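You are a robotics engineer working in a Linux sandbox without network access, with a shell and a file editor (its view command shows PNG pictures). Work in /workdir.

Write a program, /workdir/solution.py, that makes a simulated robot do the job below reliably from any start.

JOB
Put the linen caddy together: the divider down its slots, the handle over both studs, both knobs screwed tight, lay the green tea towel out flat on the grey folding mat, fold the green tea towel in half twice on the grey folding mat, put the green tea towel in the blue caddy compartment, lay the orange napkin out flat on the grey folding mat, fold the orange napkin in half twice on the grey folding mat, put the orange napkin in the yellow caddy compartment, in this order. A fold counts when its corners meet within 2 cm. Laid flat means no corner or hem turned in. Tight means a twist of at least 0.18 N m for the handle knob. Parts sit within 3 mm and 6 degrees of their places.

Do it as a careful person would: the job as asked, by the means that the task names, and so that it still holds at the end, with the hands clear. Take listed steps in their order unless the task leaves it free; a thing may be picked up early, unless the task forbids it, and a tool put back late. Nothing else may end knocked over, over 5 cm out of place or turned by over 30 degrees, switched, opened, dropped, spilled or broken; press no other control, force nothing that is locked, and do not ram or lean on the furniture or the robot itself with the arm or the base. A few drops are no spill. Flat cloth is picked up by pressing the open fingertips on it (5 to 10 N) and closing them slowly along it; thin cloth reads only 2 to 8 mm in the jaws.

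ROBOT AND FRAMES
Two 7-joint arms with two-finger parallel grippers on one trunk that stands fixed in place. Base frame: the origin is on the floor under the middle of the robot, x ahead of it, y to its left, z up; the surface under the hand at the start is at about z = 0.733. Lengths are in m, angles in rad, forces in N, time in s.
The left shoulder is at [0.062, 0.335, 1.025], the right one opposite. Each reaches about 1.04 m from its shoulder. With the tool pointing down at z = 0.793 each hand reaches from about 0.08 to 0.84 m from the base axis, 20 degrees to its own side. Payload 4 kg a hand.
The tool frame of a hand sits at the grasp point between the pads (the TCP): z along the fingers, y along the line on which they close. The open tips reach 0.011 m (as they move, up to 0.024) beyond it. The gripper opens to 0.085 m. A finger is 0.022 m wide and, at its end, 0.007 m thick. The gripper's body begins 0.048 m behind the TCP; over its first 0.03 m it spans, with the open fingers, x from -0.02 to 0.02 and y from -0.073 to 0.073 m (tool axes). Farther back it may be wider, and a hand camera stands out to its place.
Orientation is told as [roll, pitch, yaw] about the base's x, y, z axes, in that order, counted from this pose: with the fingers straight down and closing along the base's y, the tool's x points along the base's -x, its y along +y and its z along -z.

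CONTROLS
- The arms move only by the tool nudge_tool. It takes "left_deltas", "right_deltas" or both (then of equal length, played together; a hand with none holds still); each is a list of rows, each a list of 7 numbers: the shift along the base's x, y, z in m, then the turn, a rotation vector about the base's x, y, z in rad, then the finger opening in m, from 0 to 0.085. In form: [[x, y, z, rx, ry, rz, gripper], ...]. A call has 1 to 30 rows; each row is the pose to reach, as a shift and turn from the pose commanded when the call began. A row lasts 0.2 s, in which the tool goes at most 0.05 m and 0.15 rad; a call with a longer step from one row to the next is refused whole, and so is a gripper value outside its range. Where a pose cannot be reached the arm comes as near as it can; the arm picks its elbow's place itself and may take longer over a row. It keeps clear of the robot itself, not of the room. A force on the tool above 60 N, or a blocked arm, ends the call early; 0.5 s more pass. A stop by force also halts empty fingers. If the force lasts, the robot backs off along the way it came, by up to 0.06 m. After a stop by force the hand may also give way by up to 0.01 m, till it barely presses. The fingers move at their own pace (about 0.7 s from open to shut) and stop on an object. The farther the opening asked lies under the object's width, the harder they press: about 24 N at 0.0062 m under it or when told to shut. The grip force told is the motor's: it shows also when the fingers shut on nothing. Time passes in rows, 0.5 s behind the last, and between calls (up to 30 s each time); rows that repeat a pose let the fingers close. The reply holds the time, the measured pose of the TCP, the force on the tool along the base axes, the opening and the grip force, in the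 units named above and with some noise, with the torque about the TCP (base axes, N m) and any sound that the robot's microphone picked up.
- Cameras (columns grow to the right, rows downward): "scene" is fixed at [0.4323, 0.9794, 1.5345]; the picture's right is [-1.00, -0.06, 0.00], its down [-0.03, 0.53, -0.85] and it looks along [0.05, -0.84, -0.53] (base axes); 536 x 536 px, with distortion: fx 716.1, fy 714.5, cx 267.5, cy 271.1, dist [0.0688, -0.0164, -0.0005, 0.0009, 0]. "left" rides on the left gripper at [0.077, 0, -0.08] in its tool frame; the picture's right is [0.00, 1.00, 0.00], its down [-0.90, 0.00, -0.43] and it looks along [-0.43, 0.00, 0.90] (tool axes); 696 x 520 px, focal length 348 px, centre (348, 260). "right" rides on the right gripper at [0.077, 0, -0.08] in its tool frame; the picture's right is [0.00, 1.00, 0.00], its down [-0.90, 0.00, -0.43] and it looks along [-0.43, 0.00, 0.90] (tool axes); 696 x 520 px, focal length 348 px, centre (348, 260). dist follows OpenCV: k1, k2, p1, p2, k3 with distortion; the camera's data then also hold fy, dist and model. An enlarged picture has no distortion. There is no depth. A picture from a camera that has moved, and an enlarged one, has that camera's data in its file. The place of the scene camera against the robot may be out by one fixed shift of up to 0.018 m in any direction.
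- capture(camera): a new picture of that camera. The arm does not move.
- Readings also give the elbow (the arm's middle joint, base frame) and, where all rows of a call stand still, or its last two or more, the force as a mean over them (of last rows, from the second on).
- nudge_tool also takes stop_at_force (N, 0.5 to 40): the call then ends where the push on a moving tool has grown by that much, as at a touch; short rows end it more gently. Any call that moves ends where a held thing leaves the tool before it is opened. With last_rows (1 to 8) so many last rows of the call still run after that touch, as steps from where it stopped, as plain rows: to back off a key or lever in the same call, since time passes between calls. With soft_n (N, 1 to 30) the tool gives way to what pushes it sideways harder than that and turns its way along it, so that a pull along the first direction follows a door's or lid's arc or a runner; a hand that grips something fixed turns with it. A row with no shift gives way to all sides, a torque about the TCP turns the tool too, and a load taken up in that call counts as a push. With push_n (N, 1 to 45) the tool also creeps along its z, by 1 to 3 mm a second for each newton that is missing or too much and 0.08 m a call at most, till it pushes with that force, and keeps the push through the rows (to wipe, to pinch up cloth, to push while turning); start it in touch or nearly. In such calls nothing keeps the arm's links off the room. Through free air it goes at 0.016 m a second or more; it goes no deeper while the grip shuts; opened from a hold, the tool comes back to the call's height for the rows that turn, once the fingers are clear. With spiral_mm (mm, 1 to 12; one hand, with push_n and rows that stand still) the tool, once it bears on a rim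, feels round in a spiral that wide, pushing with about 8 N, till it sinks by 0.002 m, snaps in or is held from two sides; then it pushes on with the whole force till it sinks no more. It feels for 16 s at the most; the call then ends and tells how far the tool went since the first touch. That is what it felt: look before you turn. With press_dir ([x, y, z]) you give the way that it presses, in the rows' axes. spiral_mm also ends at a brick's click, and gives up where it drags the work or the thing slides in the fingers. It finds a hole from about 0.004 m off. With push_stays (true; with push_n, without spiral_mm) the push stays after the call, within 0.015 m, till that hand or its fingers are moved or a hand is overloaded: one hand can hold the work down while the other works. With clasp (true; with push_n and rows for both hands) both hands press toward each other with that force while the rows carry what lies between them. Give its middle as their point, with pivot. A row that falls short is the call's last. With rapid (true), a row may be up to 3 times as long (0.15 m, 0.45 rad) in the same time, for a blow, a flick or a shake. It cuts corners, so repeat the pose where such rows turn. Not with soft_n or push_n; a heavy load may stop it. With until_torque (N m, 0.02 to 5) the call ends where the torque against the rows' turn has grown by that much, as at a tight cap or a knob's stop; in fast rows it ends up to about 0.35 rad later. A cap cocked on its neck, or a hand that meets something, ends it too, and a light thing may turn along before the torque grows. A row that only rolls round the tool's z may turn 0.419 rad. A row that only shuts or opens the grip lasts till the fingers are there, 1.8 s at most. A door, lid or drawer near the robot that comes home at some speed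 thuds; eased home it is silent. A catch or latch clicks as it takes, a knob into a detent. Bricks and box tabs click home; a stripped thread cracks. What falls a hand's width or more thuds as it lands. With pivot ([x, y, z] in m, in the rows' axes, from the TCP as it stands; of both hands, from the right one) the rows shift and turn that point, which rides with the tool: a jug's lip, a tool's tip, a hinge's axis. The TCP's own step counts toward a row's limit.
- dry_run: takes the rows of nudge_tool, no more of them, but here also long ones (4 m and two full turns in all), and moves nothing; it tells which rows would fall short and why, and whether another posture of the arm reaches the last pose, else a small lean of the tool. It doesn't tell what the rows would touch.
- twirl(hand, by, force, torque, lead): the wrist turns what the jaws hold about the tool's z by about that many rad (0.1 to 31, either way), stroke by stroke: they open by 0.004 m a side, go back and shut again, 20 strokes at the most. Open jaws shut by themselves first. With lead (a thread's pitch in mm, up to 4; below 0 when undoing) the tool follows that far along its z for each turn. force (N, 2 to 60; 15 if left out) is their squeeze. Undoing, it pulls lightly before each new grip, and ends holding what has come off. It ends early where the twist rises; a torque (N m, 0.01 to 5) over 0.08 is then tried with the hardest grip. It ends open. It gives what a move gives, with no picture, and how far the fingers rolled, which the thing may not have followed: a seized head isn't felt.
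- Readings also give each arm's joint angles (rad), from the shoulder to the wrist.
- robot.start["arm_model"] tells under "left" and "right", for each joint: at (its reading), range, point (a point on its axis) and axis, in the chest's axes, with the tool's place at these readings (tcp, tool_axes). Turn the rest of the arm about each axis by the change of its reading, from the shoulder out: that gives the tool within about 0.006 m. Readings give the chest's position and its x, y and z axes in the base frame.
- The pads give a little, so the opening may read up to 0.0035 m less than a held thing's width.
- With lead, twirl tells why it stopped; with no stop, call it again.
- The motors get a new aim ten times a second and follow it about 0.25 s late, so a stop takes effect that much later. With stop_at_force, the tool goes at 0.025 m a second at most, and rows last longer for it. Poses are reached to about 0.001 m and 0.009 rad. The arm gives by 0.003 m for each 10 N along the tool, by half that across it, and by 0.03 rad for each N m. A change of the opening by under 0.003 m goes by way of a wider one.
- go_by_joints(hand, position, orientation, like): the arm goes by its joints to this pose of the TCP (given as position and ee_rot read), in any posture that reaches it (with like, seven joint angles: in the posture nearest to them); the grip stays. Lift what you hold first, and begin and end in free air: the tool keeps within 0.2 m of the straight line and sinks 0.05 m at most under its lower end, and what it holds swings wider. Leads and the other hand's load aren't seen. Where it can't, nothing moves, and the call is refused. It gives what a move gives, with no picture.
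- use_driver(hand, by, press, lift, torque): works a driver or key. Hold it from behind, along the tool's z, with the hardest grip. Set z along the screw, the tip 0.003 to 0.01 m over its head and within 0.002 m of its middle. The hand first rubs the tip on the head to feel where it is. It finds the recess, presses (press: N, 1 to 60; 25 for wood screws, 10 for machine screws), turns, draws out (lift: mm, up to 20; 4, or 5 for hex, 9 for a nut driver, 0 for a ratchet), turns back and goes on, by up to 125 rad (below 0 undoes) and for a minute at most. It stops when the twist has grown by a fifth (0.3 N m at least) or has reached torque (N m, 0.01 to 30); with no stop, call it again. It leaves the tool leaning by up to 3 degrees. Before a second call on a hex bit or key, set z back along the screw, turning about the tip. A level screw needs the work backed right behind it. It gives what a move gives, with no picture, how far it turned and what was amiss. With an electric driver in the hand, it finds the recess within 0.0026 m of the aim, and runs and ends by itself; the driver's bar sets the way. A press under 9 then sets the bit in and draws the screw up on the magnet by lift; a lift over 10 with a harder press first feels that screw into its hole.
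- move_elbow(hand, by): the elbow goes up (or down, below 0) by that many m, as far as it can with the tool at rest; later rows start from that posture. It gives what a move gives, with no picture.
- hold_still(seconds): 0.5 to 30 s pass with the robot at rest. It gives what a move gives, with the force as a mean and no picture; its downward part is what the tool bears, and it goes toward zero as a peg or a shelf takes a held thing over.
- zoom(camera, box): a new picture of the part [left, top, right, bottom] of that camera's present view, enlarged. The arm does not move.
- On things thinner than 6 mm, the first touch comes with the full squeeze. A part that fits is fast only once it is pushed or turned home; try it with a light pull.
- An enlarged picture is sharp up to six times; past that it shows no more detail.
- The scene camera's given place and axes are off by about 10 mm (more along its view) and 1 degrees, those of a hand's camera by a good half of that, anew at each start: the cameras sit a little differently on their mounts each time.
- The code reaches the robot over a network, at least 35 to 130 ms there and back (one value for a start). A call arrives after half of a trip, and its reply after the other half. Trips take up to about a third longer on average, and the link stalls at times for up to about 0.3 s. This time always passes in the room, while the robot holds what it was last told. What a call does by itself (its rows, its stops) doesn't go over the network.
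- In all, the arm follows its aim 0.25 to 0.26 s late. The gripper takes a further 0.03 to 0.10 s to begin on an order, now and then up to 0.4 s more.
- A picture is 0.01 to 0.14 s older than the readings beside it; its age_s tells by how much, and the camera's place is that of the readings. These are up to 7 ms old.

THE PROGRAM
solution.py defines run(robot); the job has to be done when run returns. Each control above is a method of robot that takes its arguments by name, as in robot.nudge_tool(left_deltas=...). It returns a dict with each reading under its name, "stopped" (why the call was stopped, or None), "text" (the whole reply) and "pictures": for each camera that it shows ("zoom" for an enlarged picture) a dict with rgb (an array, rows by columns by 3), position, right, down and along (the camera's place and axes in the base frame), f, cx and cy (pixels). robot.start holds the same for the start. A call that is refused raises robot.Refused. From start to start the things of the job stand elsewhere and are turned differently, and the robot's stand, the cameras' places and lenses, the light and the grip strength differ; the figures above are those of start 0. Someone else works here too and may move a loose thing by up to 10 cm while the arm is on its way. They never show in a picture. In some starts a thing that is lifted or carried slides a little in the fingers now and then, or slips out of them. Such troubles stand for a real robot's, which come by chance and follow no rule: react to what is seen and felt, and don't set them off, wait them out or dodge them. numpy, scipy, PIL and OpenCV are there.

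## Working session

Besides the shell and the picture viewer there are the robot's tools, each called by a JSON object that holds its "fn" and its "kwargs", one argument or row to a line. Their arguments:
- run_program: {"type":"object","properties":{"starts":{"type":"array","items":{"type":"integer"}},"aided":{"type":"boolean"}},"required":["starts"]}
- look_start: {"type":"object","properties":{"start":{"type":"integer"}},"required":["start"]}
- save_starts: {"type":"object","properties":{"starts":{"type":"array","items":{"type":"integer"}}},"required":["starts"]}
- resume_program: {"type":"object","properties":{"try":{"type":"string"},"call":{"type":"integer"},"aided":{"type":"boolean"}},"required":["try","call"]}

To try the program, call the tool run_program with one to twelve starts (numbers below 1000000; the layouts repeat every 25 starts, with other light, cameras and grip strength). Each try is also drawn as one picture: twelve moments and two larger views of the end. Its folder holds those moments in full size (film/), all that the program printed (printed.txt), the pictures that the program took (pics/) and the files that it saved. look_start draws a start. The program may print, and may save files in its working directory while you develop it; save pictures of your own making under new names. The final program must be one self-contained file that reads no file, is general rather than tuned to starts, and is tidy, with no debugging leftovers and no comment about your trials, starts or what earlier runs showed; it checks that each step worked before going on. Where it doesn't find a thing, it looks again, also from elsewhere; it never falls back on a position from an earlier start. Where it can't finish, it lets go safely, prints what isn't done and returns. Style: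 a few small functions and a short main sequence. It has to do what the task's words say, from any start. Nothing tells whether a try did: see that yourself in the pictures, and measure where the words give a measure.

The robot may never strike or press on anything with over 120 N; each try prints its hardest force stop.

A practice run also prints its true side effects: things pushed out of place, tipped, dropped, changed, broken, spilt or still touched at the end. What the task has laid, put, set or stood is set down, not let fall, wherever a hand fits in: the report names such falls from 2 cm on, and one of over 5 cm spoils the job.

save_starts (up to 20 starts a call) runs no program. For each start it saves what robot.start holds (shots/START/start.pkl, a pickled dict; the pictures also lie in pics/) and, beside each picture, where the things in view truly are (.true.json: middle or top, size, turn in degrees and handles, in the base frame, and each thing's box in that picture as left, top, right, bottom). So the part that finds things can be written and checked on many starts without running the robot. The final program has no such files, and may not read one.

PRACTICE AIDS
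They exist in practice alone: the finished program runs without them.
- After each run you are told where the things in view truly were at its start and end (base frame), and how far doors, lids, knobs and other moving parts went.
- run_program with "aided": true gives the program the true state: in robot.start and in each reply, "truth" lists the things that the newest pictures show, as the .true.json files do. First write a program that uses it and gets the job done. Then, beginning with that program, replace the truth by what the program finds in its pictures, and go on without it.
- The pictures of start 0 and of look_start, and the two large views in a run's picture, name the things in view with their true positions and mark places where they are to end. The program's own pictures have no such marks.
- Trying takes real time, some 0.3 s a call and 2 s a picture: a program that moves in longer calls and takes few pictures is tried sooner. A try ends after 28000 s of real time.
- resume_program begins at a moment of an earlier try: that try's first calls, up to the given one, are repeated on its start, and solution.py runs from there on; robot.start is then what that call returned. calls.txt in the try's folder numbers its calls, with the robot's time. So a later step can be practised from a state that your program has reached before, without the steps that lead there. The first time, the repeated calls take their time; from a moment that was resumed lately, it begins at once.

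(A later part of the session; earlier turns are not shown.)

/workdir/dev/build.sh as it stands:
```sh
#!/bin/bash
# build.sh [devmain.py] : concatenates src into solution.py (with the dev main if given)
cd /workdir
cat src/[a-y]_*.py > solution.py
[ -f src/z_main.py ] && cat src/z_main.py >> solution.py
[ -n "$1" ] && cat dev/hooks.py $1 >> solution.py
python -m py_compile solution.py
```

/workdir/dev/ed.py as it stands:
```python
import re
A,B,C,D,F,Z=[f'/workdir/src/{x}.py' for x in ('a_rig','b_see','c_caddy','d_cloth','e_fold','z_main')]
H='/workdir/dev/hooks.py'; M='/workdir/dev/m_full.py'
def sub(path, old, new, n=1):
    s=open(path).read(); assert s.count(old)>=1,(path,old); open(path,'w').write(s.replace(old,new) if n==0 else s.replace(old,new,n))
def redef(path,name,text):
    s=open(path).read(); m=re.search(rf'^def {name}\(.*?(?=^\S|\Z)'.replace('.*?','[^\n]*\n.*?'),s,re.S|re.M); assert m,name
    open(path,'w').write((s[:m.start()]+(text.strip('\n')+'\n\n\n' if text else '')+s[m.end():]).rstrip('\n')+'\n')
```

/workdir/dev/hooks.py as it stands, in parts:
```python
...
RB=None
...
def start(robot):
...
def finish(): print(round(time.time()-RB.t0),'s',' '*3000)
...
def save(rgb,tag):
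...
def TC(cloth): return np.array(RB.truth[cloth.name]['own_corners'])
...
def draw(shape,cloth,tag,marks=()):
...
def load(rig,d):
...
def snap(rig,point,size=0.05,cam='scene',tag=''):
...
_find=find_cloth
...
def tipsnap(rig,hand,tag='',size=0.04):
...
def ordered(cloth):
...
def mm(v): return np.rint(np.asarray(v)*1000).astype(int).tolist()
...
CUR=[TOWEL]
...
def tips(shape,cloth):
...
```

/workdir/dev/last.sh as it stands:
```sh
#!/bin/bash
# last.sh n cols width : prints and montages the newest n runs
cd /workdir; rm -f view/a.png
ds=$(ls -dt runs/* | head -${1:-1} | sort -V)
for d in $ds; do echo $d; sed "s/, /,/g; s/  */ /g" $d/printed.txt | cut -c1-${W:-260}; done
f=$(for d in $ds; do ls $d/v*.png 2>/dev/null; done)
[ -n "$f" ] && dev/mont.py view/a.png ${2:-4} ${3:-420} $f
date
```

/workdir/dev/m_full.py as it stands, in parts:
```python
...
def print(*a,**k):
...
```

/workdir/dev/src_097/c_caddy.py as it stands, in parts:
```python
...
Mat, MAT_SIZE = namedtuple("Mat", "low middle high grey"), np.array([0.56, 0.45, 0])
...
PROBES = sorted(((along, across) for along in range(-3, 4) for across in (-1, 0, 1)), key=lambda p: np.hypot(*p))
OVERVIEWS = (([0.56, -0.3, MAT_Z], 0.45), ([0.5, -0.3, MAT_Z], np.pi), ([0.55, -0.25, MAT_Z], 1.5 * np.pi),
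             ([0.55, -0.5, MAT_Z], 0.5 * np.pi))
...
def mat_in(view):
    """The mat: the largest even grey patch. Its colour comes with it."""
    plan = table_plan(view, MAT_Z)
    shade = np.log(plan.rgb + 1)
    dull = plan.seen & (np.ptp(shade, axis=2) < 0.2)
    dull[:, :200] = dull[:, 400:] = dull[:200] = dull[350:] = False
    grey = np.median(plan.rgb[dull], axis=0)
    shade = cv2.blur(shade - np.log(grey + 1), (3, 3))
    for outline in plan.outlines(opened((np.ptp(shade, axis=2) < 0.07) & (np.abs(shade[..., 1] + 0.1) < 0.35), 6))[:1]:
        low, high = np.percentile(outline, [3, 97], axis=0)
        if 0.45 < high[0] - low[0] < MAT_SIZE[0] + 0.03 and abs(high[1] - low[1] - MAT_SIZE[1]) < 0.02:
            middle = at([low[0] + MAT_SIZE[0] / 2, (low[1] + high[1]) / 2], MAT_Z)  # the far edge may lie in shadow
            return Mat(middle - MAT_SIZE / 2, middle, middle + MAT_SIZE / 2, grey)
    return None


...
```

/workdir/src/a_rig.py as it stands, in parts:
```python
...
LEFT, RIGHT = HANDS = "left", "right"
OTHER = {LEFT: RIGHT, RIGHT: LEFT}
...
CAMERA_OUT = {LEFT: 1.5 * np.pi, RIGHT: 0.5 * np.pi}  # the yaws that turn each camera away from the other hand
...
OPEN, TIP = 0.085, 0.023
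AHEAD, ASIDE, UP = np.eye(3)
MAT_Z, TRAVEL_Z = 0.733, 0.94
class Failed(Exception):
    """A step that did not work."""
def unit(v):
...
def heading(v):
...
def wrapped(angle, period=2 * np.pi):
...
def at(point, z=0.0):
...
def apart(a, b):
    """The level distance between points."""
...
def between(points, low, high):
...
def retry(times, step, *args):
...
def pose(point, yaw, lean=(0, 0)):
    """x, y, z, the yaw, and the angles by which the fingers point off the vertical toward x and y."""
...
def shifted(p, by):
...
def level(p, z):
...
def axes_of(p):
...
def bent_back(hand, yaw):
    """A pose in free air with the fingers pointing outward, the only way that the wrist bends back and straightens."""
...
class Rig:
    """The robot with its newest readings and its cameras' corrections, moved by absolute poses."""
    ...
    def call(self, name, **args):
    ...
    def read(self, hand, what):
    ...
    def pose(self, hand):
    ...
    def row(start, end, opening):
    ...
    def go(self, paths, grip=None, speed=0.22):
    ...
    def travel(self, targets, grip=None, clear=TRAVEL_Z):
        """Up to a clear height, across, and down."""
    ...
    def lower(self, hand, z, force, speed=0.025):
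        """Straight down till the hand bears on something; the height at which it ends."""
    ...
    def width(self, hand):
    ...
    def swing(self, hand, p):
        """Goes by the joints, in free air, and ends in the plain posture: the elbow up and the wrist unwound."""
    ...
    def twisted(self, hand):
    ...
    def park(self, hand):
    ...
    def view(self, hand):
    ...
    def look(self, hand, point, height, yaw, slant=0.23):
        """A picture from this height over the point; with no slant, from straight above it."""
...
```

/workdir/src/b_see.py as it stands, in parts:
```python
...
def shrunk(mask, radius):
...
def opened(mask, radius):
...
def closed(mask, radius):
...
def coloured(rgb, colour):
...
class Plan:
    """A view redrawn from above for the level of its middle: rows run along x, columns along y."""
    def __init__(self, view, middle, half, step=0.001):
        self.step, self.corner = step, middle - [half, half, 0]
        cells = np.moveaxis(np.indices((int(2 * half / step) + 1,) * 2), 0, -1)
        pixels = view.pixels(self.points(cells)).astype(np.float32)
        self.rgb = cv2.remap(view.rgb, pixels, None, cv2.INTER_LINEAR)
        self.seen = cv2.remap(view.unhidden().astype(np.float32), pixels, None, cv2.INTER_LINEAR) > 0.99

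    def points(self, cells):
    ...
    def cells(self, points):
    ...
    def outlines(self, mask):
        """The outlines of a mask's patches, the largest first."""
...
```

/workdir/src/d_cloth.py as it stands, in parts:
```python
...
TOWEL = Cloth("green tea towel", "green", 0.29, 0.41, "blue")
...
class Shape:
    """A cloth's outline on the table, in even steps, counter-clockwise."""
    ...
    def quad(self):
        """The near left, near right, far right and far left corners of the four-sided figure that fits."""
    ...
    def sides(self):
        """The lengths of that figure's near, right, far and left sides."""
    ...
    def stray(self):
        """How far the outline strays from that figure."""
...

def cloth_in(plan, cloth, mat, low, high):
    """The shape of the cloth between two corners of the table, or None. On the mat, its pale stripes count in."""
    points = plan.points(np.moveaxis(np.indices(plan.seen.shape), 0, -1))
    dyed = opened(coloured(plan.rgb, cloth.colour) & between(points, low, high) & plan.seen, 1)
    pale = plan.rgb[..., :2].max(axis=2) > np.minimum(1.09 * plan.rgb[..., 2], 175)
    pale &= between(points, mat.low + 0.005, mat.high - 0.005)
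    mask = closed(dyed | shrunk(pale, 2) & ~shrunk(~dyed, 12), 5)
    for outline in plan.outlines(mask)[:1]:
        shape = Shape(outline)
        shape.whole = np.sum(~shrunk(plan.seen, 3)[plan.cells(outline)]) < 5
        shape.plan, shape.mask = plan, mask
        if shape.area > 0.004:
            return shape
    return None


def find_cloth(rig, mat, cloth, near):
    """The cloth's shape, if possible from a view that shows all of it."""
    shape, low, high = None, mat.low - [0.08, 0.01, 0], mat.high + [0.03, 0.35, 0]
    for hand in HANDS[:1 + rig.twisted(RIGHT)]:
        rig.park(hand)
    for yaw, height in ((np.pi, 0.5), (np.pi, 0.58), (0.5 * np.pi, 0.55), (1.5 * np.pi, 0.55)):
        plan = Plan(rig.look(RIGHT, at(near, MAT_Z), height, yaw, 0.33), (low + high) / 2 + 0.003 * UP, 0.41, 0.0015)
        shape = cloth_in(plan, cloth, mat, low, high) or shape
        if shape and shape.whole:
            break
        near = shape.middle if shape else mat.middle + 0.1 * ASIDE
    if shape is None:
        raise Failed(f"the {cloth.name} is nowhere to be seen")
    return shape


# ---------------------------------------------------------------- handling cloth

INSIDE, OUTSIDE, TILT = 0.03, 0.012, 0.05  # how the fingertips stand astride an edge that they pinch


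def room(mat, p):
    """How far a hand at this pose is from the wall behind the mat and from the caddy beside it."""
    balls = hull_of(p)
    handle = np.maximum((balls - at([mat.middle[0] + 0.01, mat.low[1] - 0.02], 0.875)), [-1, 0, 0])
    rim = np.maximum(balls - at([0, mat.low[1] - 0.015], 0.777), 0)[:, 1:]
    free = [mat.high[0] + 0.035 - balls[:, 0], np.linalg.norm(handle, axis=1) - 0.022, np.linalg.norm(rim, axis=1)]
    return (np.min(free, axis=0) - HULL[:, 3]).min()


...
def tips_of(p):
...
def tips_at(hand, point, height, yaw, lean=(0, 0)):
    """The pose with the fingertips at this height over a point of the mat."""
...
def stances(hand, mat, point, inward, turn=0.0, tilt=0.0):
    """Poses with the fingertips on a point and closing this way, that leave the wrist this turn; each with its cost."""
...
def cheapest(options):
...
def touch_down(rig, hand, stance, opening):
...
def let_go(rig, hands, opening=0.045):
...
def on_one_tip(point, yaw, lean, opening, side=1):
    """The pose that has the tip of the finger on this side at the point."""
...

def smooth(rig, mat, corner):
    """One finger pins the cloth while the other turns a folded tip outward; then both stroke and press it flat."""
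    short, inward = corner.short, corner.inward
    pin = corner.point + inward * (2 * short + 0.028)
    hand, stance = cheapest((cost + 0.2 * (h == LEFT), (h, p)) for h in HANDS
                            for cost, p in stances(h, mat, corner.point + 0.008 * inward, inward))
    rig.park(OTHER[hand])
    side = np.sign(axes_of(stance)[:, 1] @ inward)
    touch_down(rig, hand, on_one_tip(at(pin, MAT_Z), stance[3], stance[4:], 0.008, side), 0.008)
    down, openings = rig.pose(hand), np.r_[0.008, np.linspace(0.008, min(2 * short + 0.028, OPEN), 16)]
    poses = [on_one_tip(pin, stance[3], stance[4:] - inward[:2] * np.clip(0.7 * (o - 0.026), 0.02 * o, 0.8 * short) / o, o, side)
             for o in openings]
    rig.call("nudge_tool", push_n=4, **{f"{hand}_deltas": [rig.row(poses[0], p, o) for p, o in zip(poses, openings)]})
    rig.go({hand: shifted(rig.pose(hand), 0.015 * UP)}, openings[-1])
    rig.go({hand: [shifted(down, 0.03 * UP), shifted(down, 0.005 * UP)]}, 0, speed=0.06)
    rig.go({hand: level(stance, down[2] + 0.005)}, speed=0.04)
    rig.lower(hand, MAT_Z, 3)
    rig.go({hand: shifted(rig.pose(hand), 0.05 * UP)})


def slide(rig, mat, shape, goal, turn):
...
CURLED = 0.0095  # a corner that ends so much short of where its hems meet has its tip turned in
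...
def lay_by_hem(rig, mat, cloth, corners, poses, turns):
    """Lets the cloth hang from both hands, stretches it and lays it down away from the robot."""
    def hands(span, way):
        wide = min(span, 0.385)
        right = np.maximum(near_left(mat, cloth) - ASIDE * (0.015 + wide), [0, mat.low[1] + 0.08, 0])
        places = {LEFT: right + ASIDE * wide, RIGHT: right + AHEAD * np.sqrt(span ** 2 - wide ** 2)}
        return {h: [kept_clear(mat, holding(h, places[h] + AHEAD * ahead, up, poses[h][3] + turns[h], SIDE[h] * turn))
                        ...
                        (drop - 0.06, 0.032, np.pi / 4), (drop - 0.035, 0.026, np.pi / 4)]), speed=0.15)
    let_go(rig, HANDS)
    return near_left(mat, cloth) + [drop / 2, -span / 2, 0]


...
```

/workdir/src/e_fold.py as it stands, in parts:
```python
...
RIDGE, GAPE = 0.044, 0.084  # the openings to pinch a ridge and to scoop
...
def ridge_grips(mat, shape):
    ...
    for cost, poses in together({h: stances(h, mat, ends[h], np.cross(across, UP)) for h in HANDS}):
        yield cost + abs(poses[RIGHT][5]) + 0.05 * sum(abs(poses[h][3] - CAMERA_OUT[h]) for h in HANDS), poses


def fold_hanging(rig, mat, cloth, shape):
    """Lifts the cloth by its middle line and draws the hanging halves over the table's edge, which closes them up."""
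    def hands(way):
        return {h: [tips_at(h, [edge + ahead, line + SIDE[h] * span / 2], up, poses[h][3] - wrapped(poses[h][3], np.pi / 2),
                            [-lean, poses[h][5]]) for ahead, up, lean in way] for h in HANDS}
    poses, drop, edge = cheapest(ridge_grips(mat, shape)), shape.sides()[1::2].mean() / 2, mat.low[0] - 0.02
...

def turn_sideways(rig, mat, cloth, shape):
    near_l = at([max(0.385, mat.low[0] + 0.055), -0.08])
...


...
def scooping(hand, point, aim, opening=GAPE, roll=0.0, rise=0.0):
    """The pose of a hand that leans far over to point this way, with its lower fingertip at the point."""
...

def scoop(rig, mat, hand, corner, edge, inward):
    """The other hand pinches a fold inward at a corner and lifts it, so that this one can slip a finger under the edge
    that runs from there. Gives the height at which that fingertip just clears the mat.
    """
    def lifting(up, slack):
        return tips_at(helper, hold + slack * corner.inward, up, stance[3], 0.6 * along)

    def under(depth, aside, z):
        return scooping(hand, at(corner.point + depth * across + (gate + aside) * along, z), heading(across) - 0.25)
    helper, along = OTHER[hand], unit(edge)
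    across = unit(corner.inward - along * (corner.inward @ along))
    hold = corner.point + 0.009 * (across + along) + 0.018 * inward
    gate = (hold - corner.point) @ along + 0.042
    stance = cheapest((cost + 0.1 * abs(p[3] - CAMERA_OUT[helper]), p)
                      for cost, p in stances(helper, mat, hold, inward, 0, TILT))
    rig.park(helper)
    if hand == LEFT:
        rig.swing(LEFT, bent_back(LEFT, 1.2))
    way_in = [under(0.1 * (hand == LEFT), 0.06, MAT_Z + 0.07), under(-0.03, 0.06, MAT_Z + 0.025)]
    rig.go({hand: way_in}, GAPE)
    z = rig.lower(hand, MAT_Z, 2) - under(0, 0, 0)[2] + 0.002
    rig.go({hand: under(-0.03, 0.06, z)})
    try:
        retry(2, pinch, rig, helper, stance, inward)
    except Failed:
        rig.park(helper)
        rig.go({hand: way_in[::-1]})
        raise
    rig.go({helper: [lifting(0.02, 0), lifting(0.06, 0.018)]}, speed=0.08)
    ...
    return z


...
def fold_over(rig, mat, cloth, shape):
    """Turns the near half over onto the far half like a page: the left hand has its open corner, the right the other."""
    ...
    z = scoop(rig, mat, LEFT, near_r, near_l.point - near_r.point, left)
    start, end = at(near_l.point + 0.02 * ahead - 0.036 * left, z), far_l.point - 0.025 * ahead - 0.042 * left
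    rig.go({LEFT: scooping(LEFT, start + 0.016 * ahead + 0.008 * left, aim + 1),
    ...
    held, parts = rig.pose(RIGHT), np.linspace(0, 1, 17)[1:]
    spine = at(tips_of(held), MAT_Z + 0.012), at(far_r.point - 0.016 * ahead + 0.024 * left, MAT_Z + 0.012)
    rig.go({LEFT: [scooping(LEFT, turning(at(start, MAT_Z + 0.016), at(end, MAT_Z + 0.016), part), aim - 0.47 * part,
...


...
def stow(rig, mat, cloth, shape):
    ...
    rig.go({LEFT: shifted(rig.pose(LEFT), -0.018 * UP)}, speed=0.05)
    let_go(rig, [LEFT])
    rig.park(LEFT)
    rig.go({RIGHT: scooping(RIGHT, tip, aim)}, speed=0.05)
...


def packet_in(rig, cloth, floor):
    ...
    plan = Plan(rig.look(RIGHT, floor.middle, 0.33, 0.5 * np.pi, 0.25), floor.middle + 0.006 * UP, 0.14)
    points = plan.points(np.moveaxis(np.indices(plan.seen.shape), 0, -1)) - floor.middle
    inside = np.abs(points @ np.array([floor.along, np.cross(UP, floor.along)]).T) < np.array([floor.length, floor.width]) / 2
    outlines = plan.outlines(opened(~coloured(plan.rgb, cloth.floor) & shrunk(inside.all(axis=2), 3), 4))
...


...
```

```bash
cd /workdir && cat > dev/m_a.py <<'E'
def run(robot):
    rig=start(robot); print(time.strftime('%X'))
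    try:
        mat=load(rig,'112_start109'); rig.view(RIGHT)
        cloth=CUR[0]=TOWEL
        shape=_find(rig,mat,cloth,np.array(RB.truth[cloth.name]['centre'])); print(tips(shape,cloth))
        c=shape.quad()[2]; j=np.argmin(apart(TC(cloth),c.point)); inward=c.inward
        def st(tag): T=TC(cloth)[j]; print(tag,mm([(T-c.point)@inward,np.cross(T-c.point,inward)[2],T[2]-.734]),'tips',mm([(tips_of(rig.pose(RIGHT))-c.point)@inward,tips_of(rig.pose(RIGHT))[2]-MAT_Z]),rig.read(RIGHT,'contact_force')[2])
        stance=cheapest(stances(RIGHT,mat,c.point+0.008*inward,inward))
        rig.travel({RIGHT:shifted(stance,0.03*inward+0.03*UP)},0); st('a'); tipsnap(rig,RIGHT,'a',0.05)
        for force,wait in((3,0),(10,10),(25,25)):
            rig.go({RIGHT:[shifted(stance,0.03*inward+0.03*UP),shifted(stance,0.03*inward+0.007*UP),shifted(stance,0.007*UP)]},speed=0.04); st('stroke')
            rig.lower(RIGHT,MAT_Z,force); st('down')
            if wait: rig.call('hold_still',seconds=wait); st('held')
            rig.go({RIGHT:shifted(stance,0.03*UP)}); st(f'up {force} {wait}'); tipsnap(rig,RIGHT,'u',0.05)
        for sq in (0.004,0.007,0.010):
            o=0.026; p=shifted(stance,(0.006+o/2-0.008)*inward)
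            rig.go({RIGHT:[shifted(p,0.03*inward+0.03*UP),shifted(p,0.025*inward+0.006*UP),shifted(p,0.005*UP)]},o,speed=0.04)
            rig.lower(RIGHT,MAT_Z,3); st('down')
            rig.call('nudge_tool',push_n=4,right_deltas=[[0.]*6+[o]]*2+[[0.]*6+[o-sq]]*4); st('sq'); tipsnap(rig,RIGHT,'q',0.04)
            rig.go({RIGHT:shifted(p,0.03*UP)},o-sq); st(f'up sq {sq}'); tipsnap(rig,RIGHT,'u',0.05)
    except Exception: print(traceback.format_exc(chain=False)[-500:])
    finish()
E
dev/build.sh dev/m_a.py
```

```text
(no output)
```

{"fn": "resume_program", "kwargs": {
  "try": "112_start109",
  "call": 169,
  "aided": true
}}

```text
start 109: the program ran to its end; ended at 446 s after 47 calls; force stops 0; side effects: none; picture: runs/113_start109/film.png
truly, at the start (base frame, m): caddy divider middle [0.718, -0.275, 0.761], turned 72.0 degrees; caddy handle middle [0.589, -0.363, 0.741], turned -67.0 degrees; handle knob middle [0.374, -0.433, 0.744], turned -52.0 degrees; handle knob middle [0.489, -0.448, 0.744], turned -150.0 degrees; green tea towel middle [0.375, 0.083, 0.747], its own corners [[0.39, 0.169, 0.731], [0.328, 0.125, 0.741], [0.415, -0.046, 0.731], [0.496, 0.021, 0.731]], 27% lying open; grey folding mat top [0.55, -0.285, 0.733], turned -90.0 degrees; blue caddy compartment top [0.429, -0.645, 0.736], turned -90.0 degrees; orange napkin middle [0.705, 0.073, 0.749], its own corners [[0.728, 0.104, 0.731], [0.787, 0.076, 0.76], [0.766, 0.039, 0.745], [0.589, 0.104, 0.731]], 27% lying open; yellow caddy compartment top [0.672, -0.645, 0.736], turned -90.0 degrees; fountain tower middle [0.49, 0.278, 0.797], turned -90.0 degrees; fountain auger middle [0.585, 0.298, 0.819], turned -90.0 degrees; linen caddy middle [0.54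, -0.645, 0.805], turned -90.0 degrees; peg stand middle [0.585, 0.298, 0.741], turned -90.0 degrees; small tier middle [0.375, 0.293, 0.743], turned -90.0 degrees
truly, at the end (base frame, m): caddy divider middle [0.561, -0.64, 0.764], turned 92.0 degrees; caddy handle middle [0.561, -0.641, 0.858], turned -88.0 degrees; handle knob middle [0.564, -0.757, 0.883], turned -48.0 degrees; handle knob middle [0.557, -0.524, 0.883], turned -149.0 degrees; green tea towel middle [0.575, -0.245, 0.734], its own corners [[0.781, -0.106, 0.734], [0.772, -0.383, 0.739], [0.366, -0.393, 0.736], [0.369, -0.103, 0.734]], 98% lying open; grey folding mat top [0.55, -0.285, 0.733], turned -90.0 degrees; blue caddy compartment top [0.429, -0.644, 0.736], turned -88.0 degrees; orange napkin middle [0.704, 0.072, 0.749], its own corners [[0.727, 0.104, 0.731], [0.787, 0.074, 0.761], [0.764, 0.033, 0.741], [0.589, 0.104, 0.731]], 28% lying open; yellow caddy compartment top [0.672, -0.637, 0.736], turned -88.0 degrees; linen caddy middle [0.54, -0.641, 0.805], turned -88.0 degrees; fountain crown middle [0.35, 0.398, 0.742], turned -90.0 degrees; tier spacer middle [0.34, 0.493, 0.738], turned -90.0 degrees; fountain base middle [0.49, 0.533, 0.772], turned -90.0 degrees; fountain tower middle [0.49, 0.278, 0.797], turned -90.0 degrees; tier spacer middle [0.34, 0.573, 0.738], turned -90.0 degrees; medium tier middle [0.475, 0.383, 0.743], turned -90.0 degrees
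```

```bash
cd /workdir && dev/last.sh 1 5 330
```

```text
runs/113_start109
00:39:38
d2/0/6 c-7/2/0 b8/15/7 a5/0/8
a [8,1,15] tips [35,35] 2.6
stroke [-5,1,1] tips [8,3] -0.9
down [-4,1,0] tips [8,3] 0.2
up 3 0 [3,2,15] tips [9,30] 0.3
stroke [-2,2,9] tips [8,8] 0.2
down [-5,4,2] tips [8,3] 1.4
held [-6,4,2] tips [8,3] 1.1
up 10 10 [3,4,15] tips [8,29] -0.4
stroke [-2,5,10] tips [9,7] -0.5
down [-6,8,5] tips [6,2] 2.2
held [-6,8,5] tips [6,2] 2.9
up 25 25 [1,8,15] tips [7,30] 0.0
down [-8,9,2] tips [18,3] 0.7
sq [-6,9,1] tips [19,3] 4.2
up sq 0.004 [0,8,14] tips [21,27] -0.5
down [-8,10,0] tips [15,2] 0.7
sq [-3,11,0] tips [15,3] 4.1
up sq 0.007 [-1,9,13] tips [20,26] 0.0
down [-8,10,3] tips [18,3] 0.5
sq [-3,10,3] tips [19,3] 3.9
up sq 0.01 [-7,9,5] tips [20,26] 0.0
90 s 
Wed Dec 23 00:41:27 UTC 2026
```

View /workdir/view/a.png

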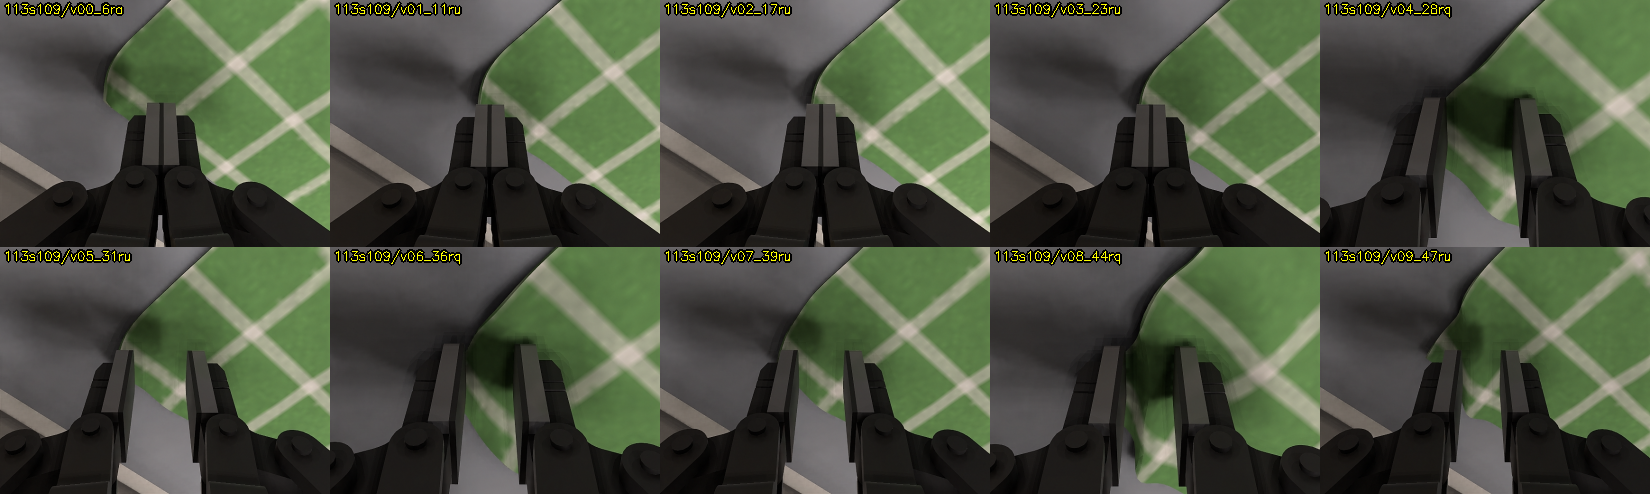

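```bash
cd /workdir && r=runs/112_start; python3 dev/mont.py view/a.png 8 245 ${r}107/v0[78]_* ${r}107/v1[0136]_* ${r}107/v3[45]_* ${r}113/v2[012356789]_* ${r}113/v3[0234578]_* ${r}116/v1[4-9]_* ${r}116/v2[0-79]_* ${r}116/v30_* ${r}122/v1[1-9]_* ${r}122/v2[0-5]_* ${r}115/v34_*
```

```text
(no output)
```

View /workdir/view/a.png

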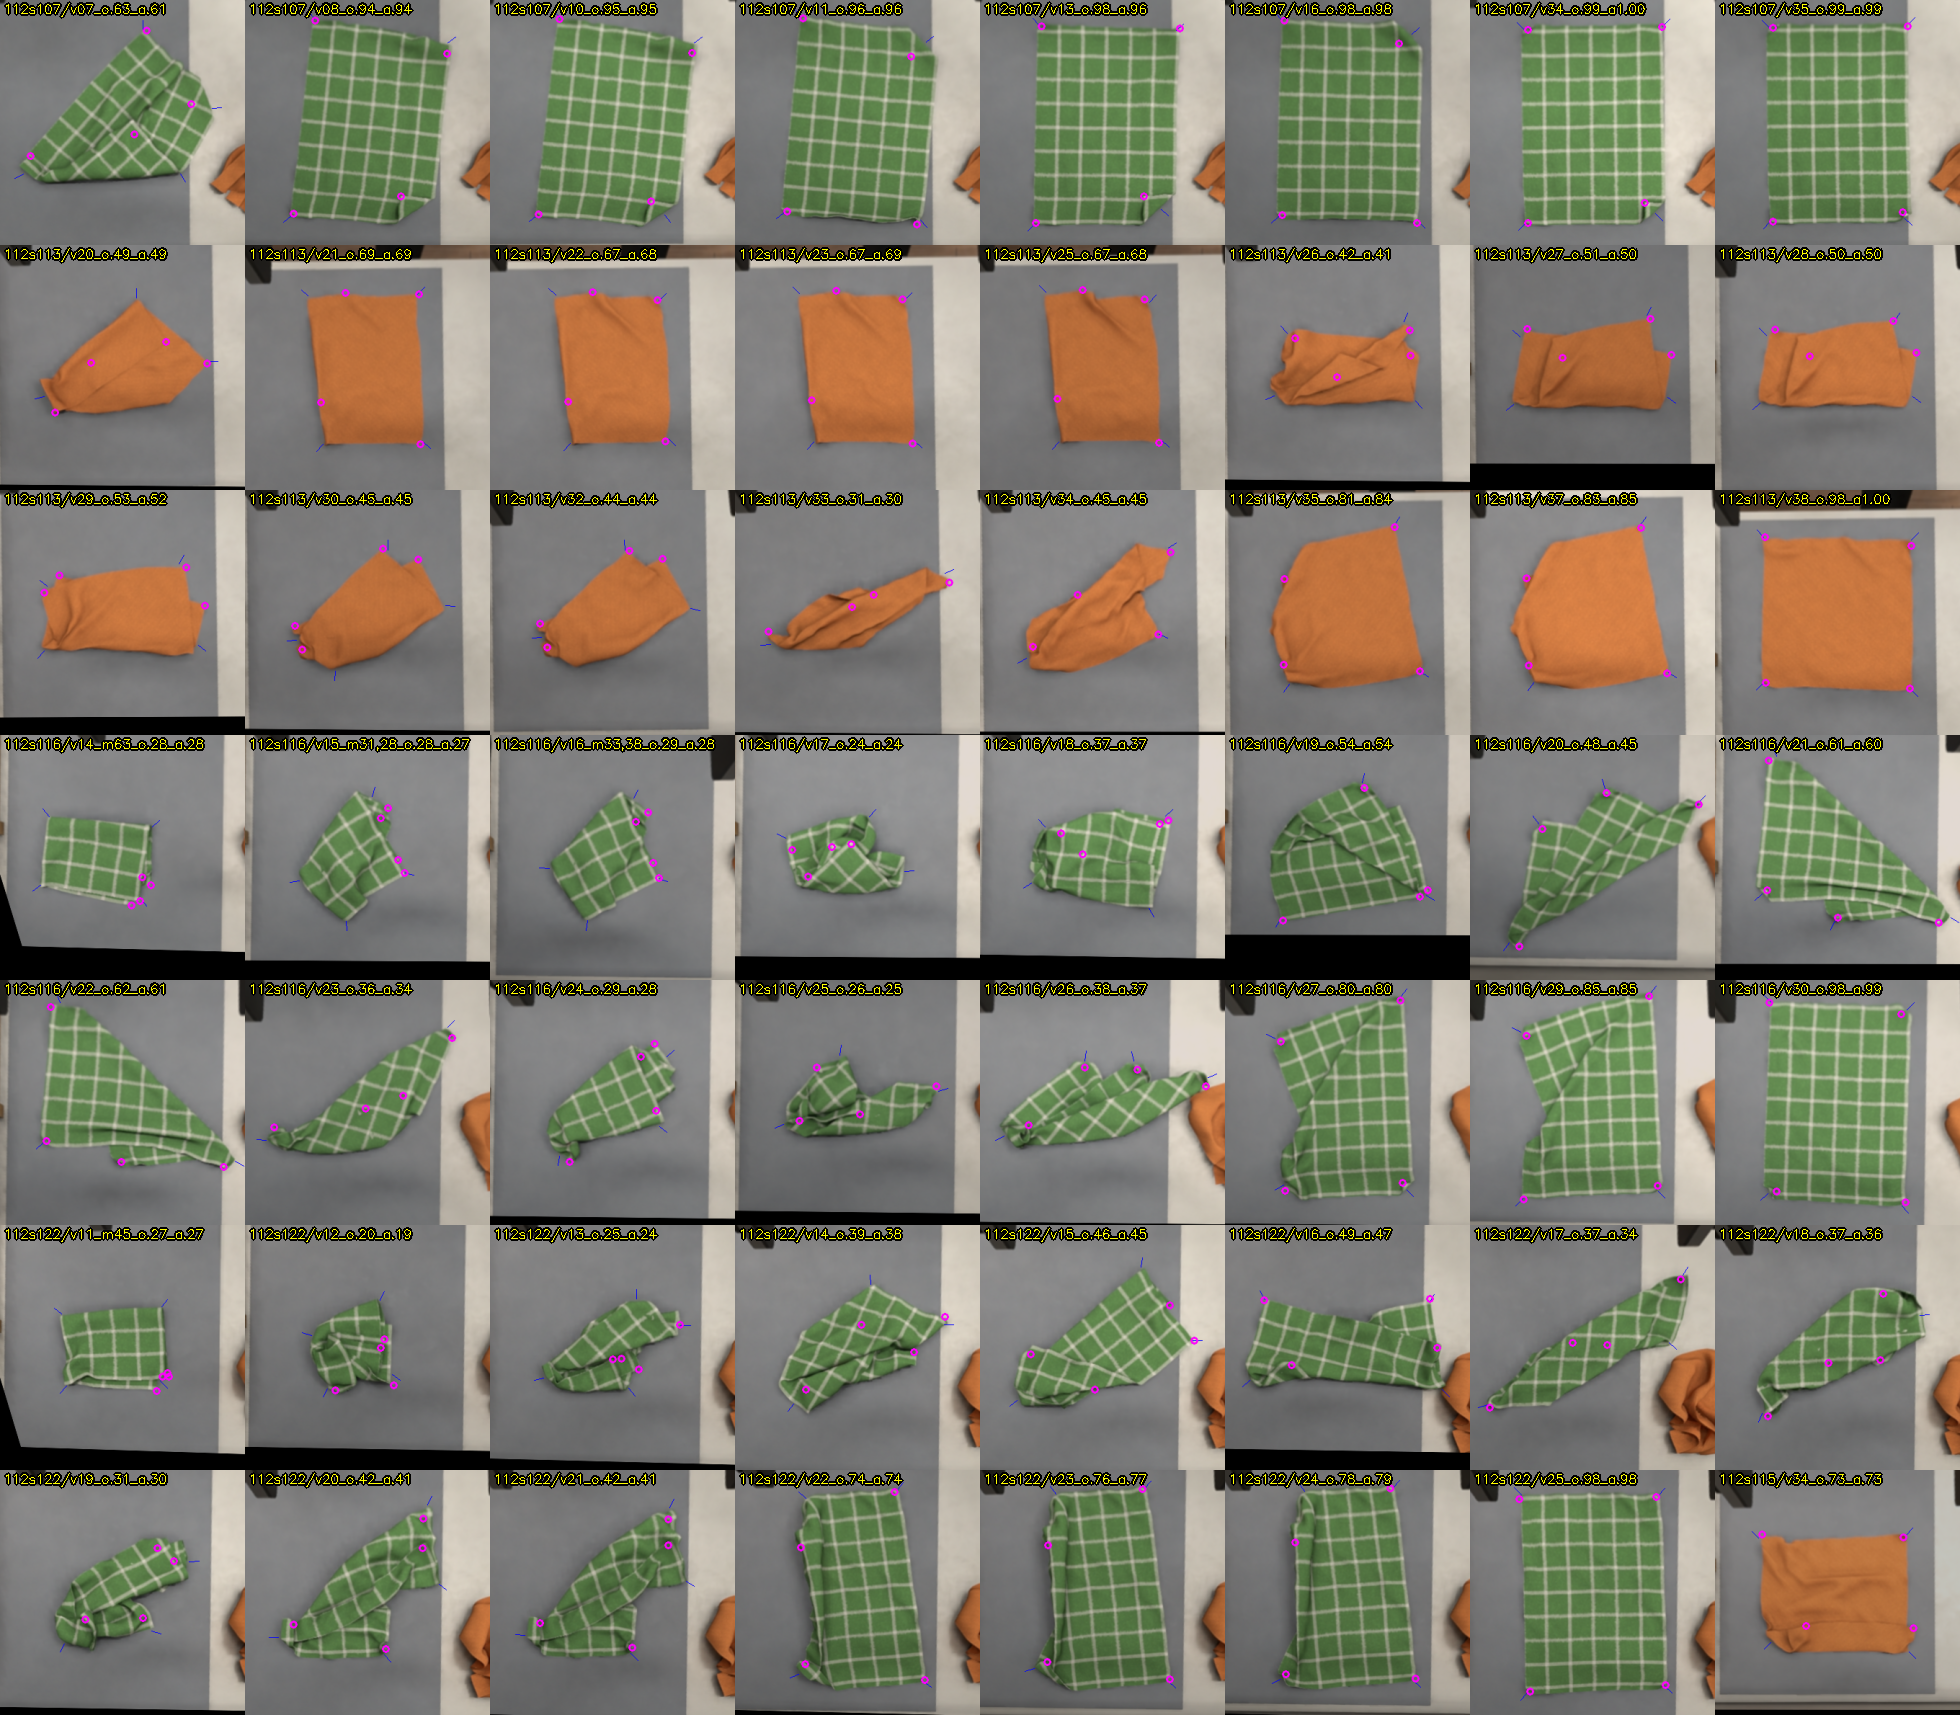

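```bash
cd /workdir && cp -r src dev/src_112 && cat > /tmp/e.py <<'E'
import sys; sys.path.insert(0,'/workdir/dev')
from ed import *
sub(C,'''        if 0.45 < high[0] - low[0] < MAT_SIZE[0] + 0.03 and abs(high[1] - low[1] - MAT_SIZE[1]) < 0.02:
            middle = at([low[0] + MAT_SIZE[0] / 2, (low[1] + high[1]) / 2], MAT_Z)  # the far edge may lie in shadow
''','''        middle = at([low[0] + MAT_SIZE[0] / 2, (low[1] + high[1]) / 2], MAT_Z)  # the far edge may lie in shadow
        if between(high - low - MAT_SIZE, [-0.11, -0.02, 0], [0.03, 0.02, 0]) and plan.seen[plan.cells(middle - 0.3 * AHEAD)]:
''')
sub(C,'''OVERVIEWS = (([0.56, -0.3, MAT_Z], 0.45), ([0.5, -0.3, MAT_Z], np.pi),''','''OVERVIEWS = (([0.56, -0.3, MAT_Z], 0.45), ([0.52, -0.28, MAT_Z], np.pi),''')
sub(B,'''        cells = np.moveaxis(np.indices((int(2 * half / step) + 1,) * 2), 0, -1)
        pixels = view.pixels(self.points(cells)).astype(np.float32)''','''        self.grid = self.points(np.moveaxis(np.indices((int(2 * half / step) + 1,) * 2), 0, -1))
        pixels = view.pixels(self.grid).astype(np.float32)''')
redef(D,'cloth_in','''
def cloth_plan(mat, view):
    return Plan(view, mat.middle + [-0.025, 0.17, 0.003], 0.41, 0.0015)


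def cloth_in(plan, cloth, mat):
    """The shape of the cloth on or beside the mat, or None. On the mat, its pale stripes count in."""
    table = between(plan.grid, mat.low - [0.08, 0.01, 0], mat.high + [0.03, 0.35, 0])
    dyed = opened(coloured(plan.rgb, cloth.colour) & table & plan.seen, 1)
    pale = plan.rgb[..., :2].max(axis=2) > np.minimum(1.09 * plan.rgb[..., 2], 175)
    pale &= between(plan.grid, mat.low + 0.005, mat.high - 0.005)
    mask = closed(dyed | shrunk(pale, 2) & ~shrunk(~dyed, 12), 5)
    for outline in plan.outlines(mask)[:1]:
        shape = Shape(outline)
        shape.whole = np.sum(~shrunk(plan.seen, 3)[plan.cells(outline)]) < 5
        shape.plan, shape.mask = plan, mask
        if shape.area > 0.004:
            return shape
    return None
''')
redef(D,'find_cloth','''
def find_cloth(rig, mat, cloth, near):
    """The cloth's shape, if possible from a view that shows all of it."""
    shape = None
    for hand in HANDS[:1 + rig.twisted(RIGHT)]:
        rig.park(hand)
    for yaw, height in ((np.pi, 0.5), (np.pi, 0.58), (0.5 * np.pi, 0.55), (1.5 * np.pi, 0.55)):
        shape = cloth_in(cloth_plan(mat, rig.look(RIGHT, at(near, MAT_Z), height, yaw, 0.33)), cloth, mat) or shape
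        if shape and shape.whole:
            break
        near = shape.middle if shape else mat.middle + 0.1 * ASIDE
    if shape is None:
        raise Failed(f"the {cloth.name} is nowhere to be seen")
    return shape


def examine(rig, mat, cloth, shape):
    """The shape with each corner as it looks from straight above, where a tip that curls up shows."""
    for corner in shape.quad():
        plan = cloth_plan(mat, rig.look(RIGHT, np.minimum(corner.point, mat.high - 0.04 * AHEAD), 0.36, np.pi, 0))
        near = (apart(plan.grid, corner.point) < 0.04) & plan.seen
        shape.plan.rgb[near] = plan.rgb[near]
    return cloth_in(shape.plan, cloth, mat) or shape
''')
sub(D,'mat.high[0] + 0.035 - balls[:, 0]','mat.high[0] + 0.02 - balls[:, 0]')
redef(D,'smooth','''
def smooth(rig, mat, corner):
    """One finger pins the cloth while the other turns a folded tip outward; then both arch it a little the other way."""
    short, inward = corner.short, corner.inward
    pin = corner.point + inward * (2 * short + 0.028 - 0.012 * (short > 0.022))
    hand, stance = cheapest((cost + 0.2 * (h == LEFT), (h, p)) for h in HANDS
                            for cost, p in stances(h, mat, corner.point + 0.027 * inward, inward))
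    rig.park(OTHER[hand])
    side = np.sign(axes_of(stance)[:, 1] @ inward)
    touch_down(rig, hand, on_one_tip(at(pin, MAT_Z), stance[3], stance[4:], 0.008, side), 0.008)
    down, openings = rig.pose(hand), np.r_[0.008, np.linspace(0.008, min(2 * short + 0.028, OPEN), 16)]
    rises = np.clip(0.7 * (openings - 0.026), 0.02 * openings, 0.8 * short) * (short <= 0.022)
    poses = [on_one_tip(pin, stance[3], stance[4:] - inward[:2] * rise / o, o, side) for o, rise in zip(openings, rises)]
    rig.call("nudge_tool", push_n=4, **{f"{hand}_deltas": [rig.row(poses[0], p, o) for p, o in zip(poses, openings)]})
    rig.go({hand: shifted(rig.pose(hand), 0.02 * UP)}, openings[-1])
    rig.go({hand: [shifted(down, 0.03 * UP), shifted(down, 0.012 * inward + 0.005 * UP), level(stance, down[2] + 0.004)]},
           0.03, speed=0.05)
    rig.call("nudge_tool", push_n=4, **{f"{hand}_deltas": [[0.0] * 6 + [o] for o in [0.03] * 5 + [0.026, 0.022] + [0.018] * 2]})
    rig.go({hand: shifted(rig.pose(hand), 0.05 * UP)}, 0.018)
''')
sub(F,'''        yield cost + abs(poses[RIGHT][5]) + 0.05 * sum(abs(poses[h][3] - CAMERA_OUT[h]) for h in HANDS), poses''',
'''        if min(poses[hand][3] for hand in HANDS) > np.pi:
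            yield cost + abs(poses[RIGHT][5]), poses''')
sub(F,'''up, poses[h][3] - wrapped(poses[h][3], np.pi / 2),
                            [-lean, poses[h][5]]) for ahead, up, lean in way] for h in HANDS}''','''up, 1.5 * np.pi, [-lean, poses[h][5]])
                    for ahead, up, lean in way] for h in HANDS}''')
sub(F,'''    let_go(rig, HANDS)
    return at([edge + 0.14 + drop / 2, line])''','''    let_go(rig, [LEFT])
    return at([edge + 0.16 + drop / 2, line])''')
redef(F,'turn_sideways','''
def turn_sideways(rig, mat, cloth, middle):
    """The right hand keeps its end of the fold, the left presses on the cloth, and together they give it a quarter turn."""
    def turned(p, part):
        turn = Rotation.from_rotvec(-part * np.pi / 2 * UP)
        point = middle + (goal - middle) * [part, part ** 2, 0] + turn.apply(p[:3] - middle)
        return pose(point, p[3] - part * np.pi / 2, turn.apply(at(p[4:])))
    goal = at([max(0.385, mat.low[0] + 0.055) + cloth.width / 2, -0.08 - cloth.length / 4])
    touch_down(rig, LEFT, tips_at(LEFT, middle - 0.022 * AHEAD, -0.005, 1.5 * np.pi), 0.07)
    poses = {LEFT: shifted(rig.pose(LEFT), -0.0015 * UP), RIGHT: rig.pose(RIGHT)}
    rig.go({h: [turned(poses[h], part) for part in np.linspace(0, 1, 9)] for h in HANDS}, speed=0.08)
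    return at(goal, MAT_Z)
''')
redef(F,'scoop','''
def scoop(rig, mat, hand, corner, edge, inward):
    """The other hand lifts a corner by a pinch across the fold, so that this one can slip a finger under the edge that
    runs from there. Gives the height at which that fingertip just clears the mat.
    """
    def lifting(up, slack):
        return tips_at(helper, hold + slack * corner.inward, up, held[3], 0.6 * along)

    def under(depth, aside, z):
        return scooping(hand, at(corner.point + depth * across + (gate + aside) * along, z), heading(across) - 0.25)
    helper, along = OTHER[hand], unit(edge)
    across = unit(corner.inward - along * (corner.inward @ along))
    hold = tips_of(rig.pose(RIGHT)) if hand == LEFT else corner.point + 0.009 * (across + along) + 0.018 * inward
    gate = (hold - corner.point) @ along + 0.042
    if hand == LEFT:
        rig.swing(LEFT, bent_back(LEFT, 1.2))
    rig.go({hand: [under(*((0.08, 0.16) if hand == LEFT else (0, 0.06)), MAT_Z + 0.07), under(-0.03, 0.06, MAT_Z + 0.025)]}, GAPE)
    z = rig.lower(hand, MAT_Z, 2) - under(0, 0, 0)[2] + 0.002
    rig.go({hand: under(-0.03, 0.06, z)})
    if hand == RIGHT:
        retry(2, pinch, rig, LEFT, cheapest((cost + 0.1 * abs(p[3] - CAMERA_OUT[LEFT]), p)
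                                            for cost, p in stances(LEFT, mat, hold, inward, 0, TILT)), inward)
    held = rig.pose(helper)
    rig.go({helper: [lifting(0.02, 0), lifting(0.06, 0.018)]}, speed=0.08)
    rig.go({hand: [under(-0.025, 0, z), under(0.045, 0, z), under(0.05, 0.02, z)]}, speed=0.05)
    rig.go({helper: lifting(0.04, 0), hand: under(0.04, max(0.03, edge @ along / 2 - gate), z)}, speed=0.05)
    return z
''')
sub(F,"far_l.point - 0.025 * ahead - 0.042 * left","far_l.point - 0.035 * ahead - 0.04 * left")
sub(F,"far_r.point - 0.016 * ahead + 0.024 * left","far_r.point - 0.024 * ahead + 0.022 * left")
sub(F,"    points = plan.points(np.moveaxis(np.indices(plan.seen.shape), 0, -1)) - floor.middle\n","    points = plan.grid - floor.middle\n")
E
python3 /tmp/e.py; cat > dev/m_h.py <<'E'
_clamp=clamp
def clamp(rig,hand,*a):
    try: _clamp(rig,hand,*a)
    except Failed: pass
    print('c',round(rig.width(hand)*1000,2)); tipsnap(rig,hand,'c',0.08); print(mm(TC(CUR[0])[O]-tips_of(rig.pose(hand))))
_go=Rig.go
def go2(self,paths,*a,**k):
    P={h:np.vstack([self.pose(h),paths[h]]) if h in paths else None for h in HANDS}; n=max(len(p) for p in P.values() if p is not None)
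    P={h:np.array([self.pose(h)]*n) if p is None else p for h,p in P.items()}; t=np.linspace(0,n-1,6*n)
    P={h:np.column_stack([np.interp(t,range(n),c) for c in p.T]) for h,p in P.items()}
    g=min(map(gap,P[LEFT],P[RIGHT])); r=min(room(MAT[0],p) for h in HANDS for p in P[h]); f=traceback.extract_stack()[-2]
    if min(g,r)<0.015: print('gap',mm(g),'room',mm(r),f.name,RB.n+1)
    _go(self,paths,*a,**k)
    if f.name in('scoop','fold_over','turn_sideways','stow') and O: print(f.name[:6],RB.n,mm(TC(CUR[0])[O]-[0,0,.734]))
Rig.go=go2
O=[]; MAT=[0]
def run(robot):
    rig=start(robot); print(time.strftime('%X'))
    try:
        mat=MAT[0]=load(rig,BASE); rig.view(RIGHT)
        cloth=CUR[0]=CLOTH
        shape=_find(rig,mat,cloth,np.array(RB.truth[cloth.name]['centre'])); print(tips(shape,cloth)); O[:]=ordered(cloth)
        shape=examine(rig,mat,cloth,shape); print(tips(shape,cloth))
        for c in shape.quad():
            if c.short>CURLED:
                smooth(rig,mat,c); shape=examine(rig,mat,cloth,_find(rig,mat,cloth,shape.middle)); print(tips(shape,cloth))
        draw(shape,cloth,'')
        m=fold_hanging(rig,mat,cloth,shape); m=turn_sideways(rig,mat,cloth,m)
        v=rig.look(LEFT,m,0.42,np.pi); save(v.rgb,'L'); shape=cloth_in(cloth_plan(mat,v),cloth,mat); draw(shape,cloth,''); print(mm(shape.sides()),mm(shape.stray()),mm([c.point for c in shape.quad()]),mm(tips_of(rig.pose(RIGHT))))
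        shape=find_cloth(rig,mat,cloth,fold_over(rig,mat,cloth,shape)); print(mm(shape.sides()),mm(shape.stray()))
        c=shape.quad()[3]
        for sl in(0.3,0.6):
            rig.look(RIGHT,c.point,0.25,heading(c.inward),sl); snap(rig,c.point+0.03*c.inward,0.06,RIGHT)
    except Exception: print(traceback.format_exc(chain=False)[-500:])
    finish()
BASE,CLOTH='112_start109',TOWEL
E
dev/build.sh dev/m_h.py
```

```text
(no output)
```

{"fn": "resume_program", "kwargs": {
  "try": "112_start109",
  "call": 169,
  "aided": true
}}

```text
start 109: the program ran to its end; ended at 455 s after 46 calls; force stops 0; side effects: green towel is still touched; picture: runs/114_start109/film.png
truly, at the start (base frame, m): caddy divider middle [0.718, -0.275, 0.761], turned 72.0 degrees; caddy handle middle [0.589, -0.363, 0.741], turned -67.0 degrees; handle knob middle [0.374, -0.433, 0.744], turned -52.0 degrees; handle knob middle [0.489, -0.448, 0.744], turned -150.0 degrees; green tea towel middle [0.375, 0.083, 0.747], its own corners [[0.39, 0.169, 0.731], [0.328, 0.125, 0.741], [0.415, -0.046, 0.731], [0.496, 0.021, 0.731]], 27% lying open; grey folding mat top [0.55, -0.285, 0.733], turned -90.0 degrees; blue caddy compartment top [0.429, -0.645, 0.736], turned -90.0 degrees; orange napkin middle [0.705, 0.073, 0.749], its own corners [[0.728, 0.104, 0.731], [0.787, 0.076, 0.76], [0.766, 0.039, 0.745], [0.589, 0.104, 0.731]], 27% lying open; yellow caddy compartment top [0.672, -0.645, 0.736], turned -90.0 degrees; fountain tower middle [0.49, 0.278, 0.797], turned -90.0 degrees; fountain auger middle [0.585, 0.298, 0.819], turned -90.0 degrees; linen caddy middle [0.54, -0.645, 0.805], turned -90.0 degrees; peg stand middle [0.585, 0.298, 0.741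], turned -90.0 degrees; small tier middle [0.375, 0.293, 0.743], turned -90.0 degrees
truly, at the end (base frame, m): caddy divider middle [0.561, -0.64, 0.764], turned 92.0 degrees; caddy handle middle [0.561, -0.641, 0.858], turned -88.0 degrees; handle knob middle [0.564, -0.757, 0.883], turned -48.0 degrees; handle knob middle [0.557, -0.524, 0.883], turned -149.0 degrees; green tea towel middle [0.509, -0.252, 0.736], its own corners [[0.411, -0.104, 0.737], [0.41, -0.397, 0.734], [0.409, -0.401, 0.739], [0.412, -0.112, 0.737]], 51% lying open; grey folding mat top [0.55, -0.285, 0.733], turned -90.0 degrees; blue caddy compartment top [0.429, -0.644, 0.736], turned -88.0 degrees; orange napkin middle [0.704, 0.072, 0.749], its own corners [[0.727, 0.104, 0.731], [0.787, 0.074, 0.761], [0.764, 0.033, 0.741], [0.589, 0.104, 0.731]], 28% lying open; yellow caddy compartment top [0.672, -0.637, 0.736], turned -88.0 degrees; linen caddy middle [0.54, -0.641, 0.805], turned -88.0 degrees
```

```bash
cd /workdir && dev/last.sh 1 4 420
```

```text
runs/114_start109
00:43:54
d2/0/6 c-7/2/0 b8/15/7 a6/0/8
d2/0/8 c-7/2/-0 b9/15/8 a5/0/10
d3/0/9 c-7/2/-1 b9/15/9 a1/0/7
l2.3 r2.5 [OOR 44l arm22] [OOR 45l arm19] [OOR 46l arm37] ape); m=turn_sideways(rig,mat,cloth,m)
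 ~~~~~~~~~~~~~^^^^^^^^^^^^^^^^^
 File "solution.py",line 1042,in turn_sideways
 touch_down(rig,LEFT,tips_at(LEFT,middle - 0.022 * AHEAD,-0.005,1.5 * np.pi),0.07)
 ~~~~~~~~~~^^^^^^^^^^^^^^^^^^^^^^^^^^^^^^^^^^^^^^^^^^^^^^^^^^^^^^^^^^^^^^^^^^^^^^^^^^^^^
 File "solution.py",line 777,in touch_down
 raise Failed("the arm does not get to the cloth")
<run_path>.Failed: the arm does not get to the cloth

84 s 
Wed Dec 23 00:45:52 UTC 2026
```

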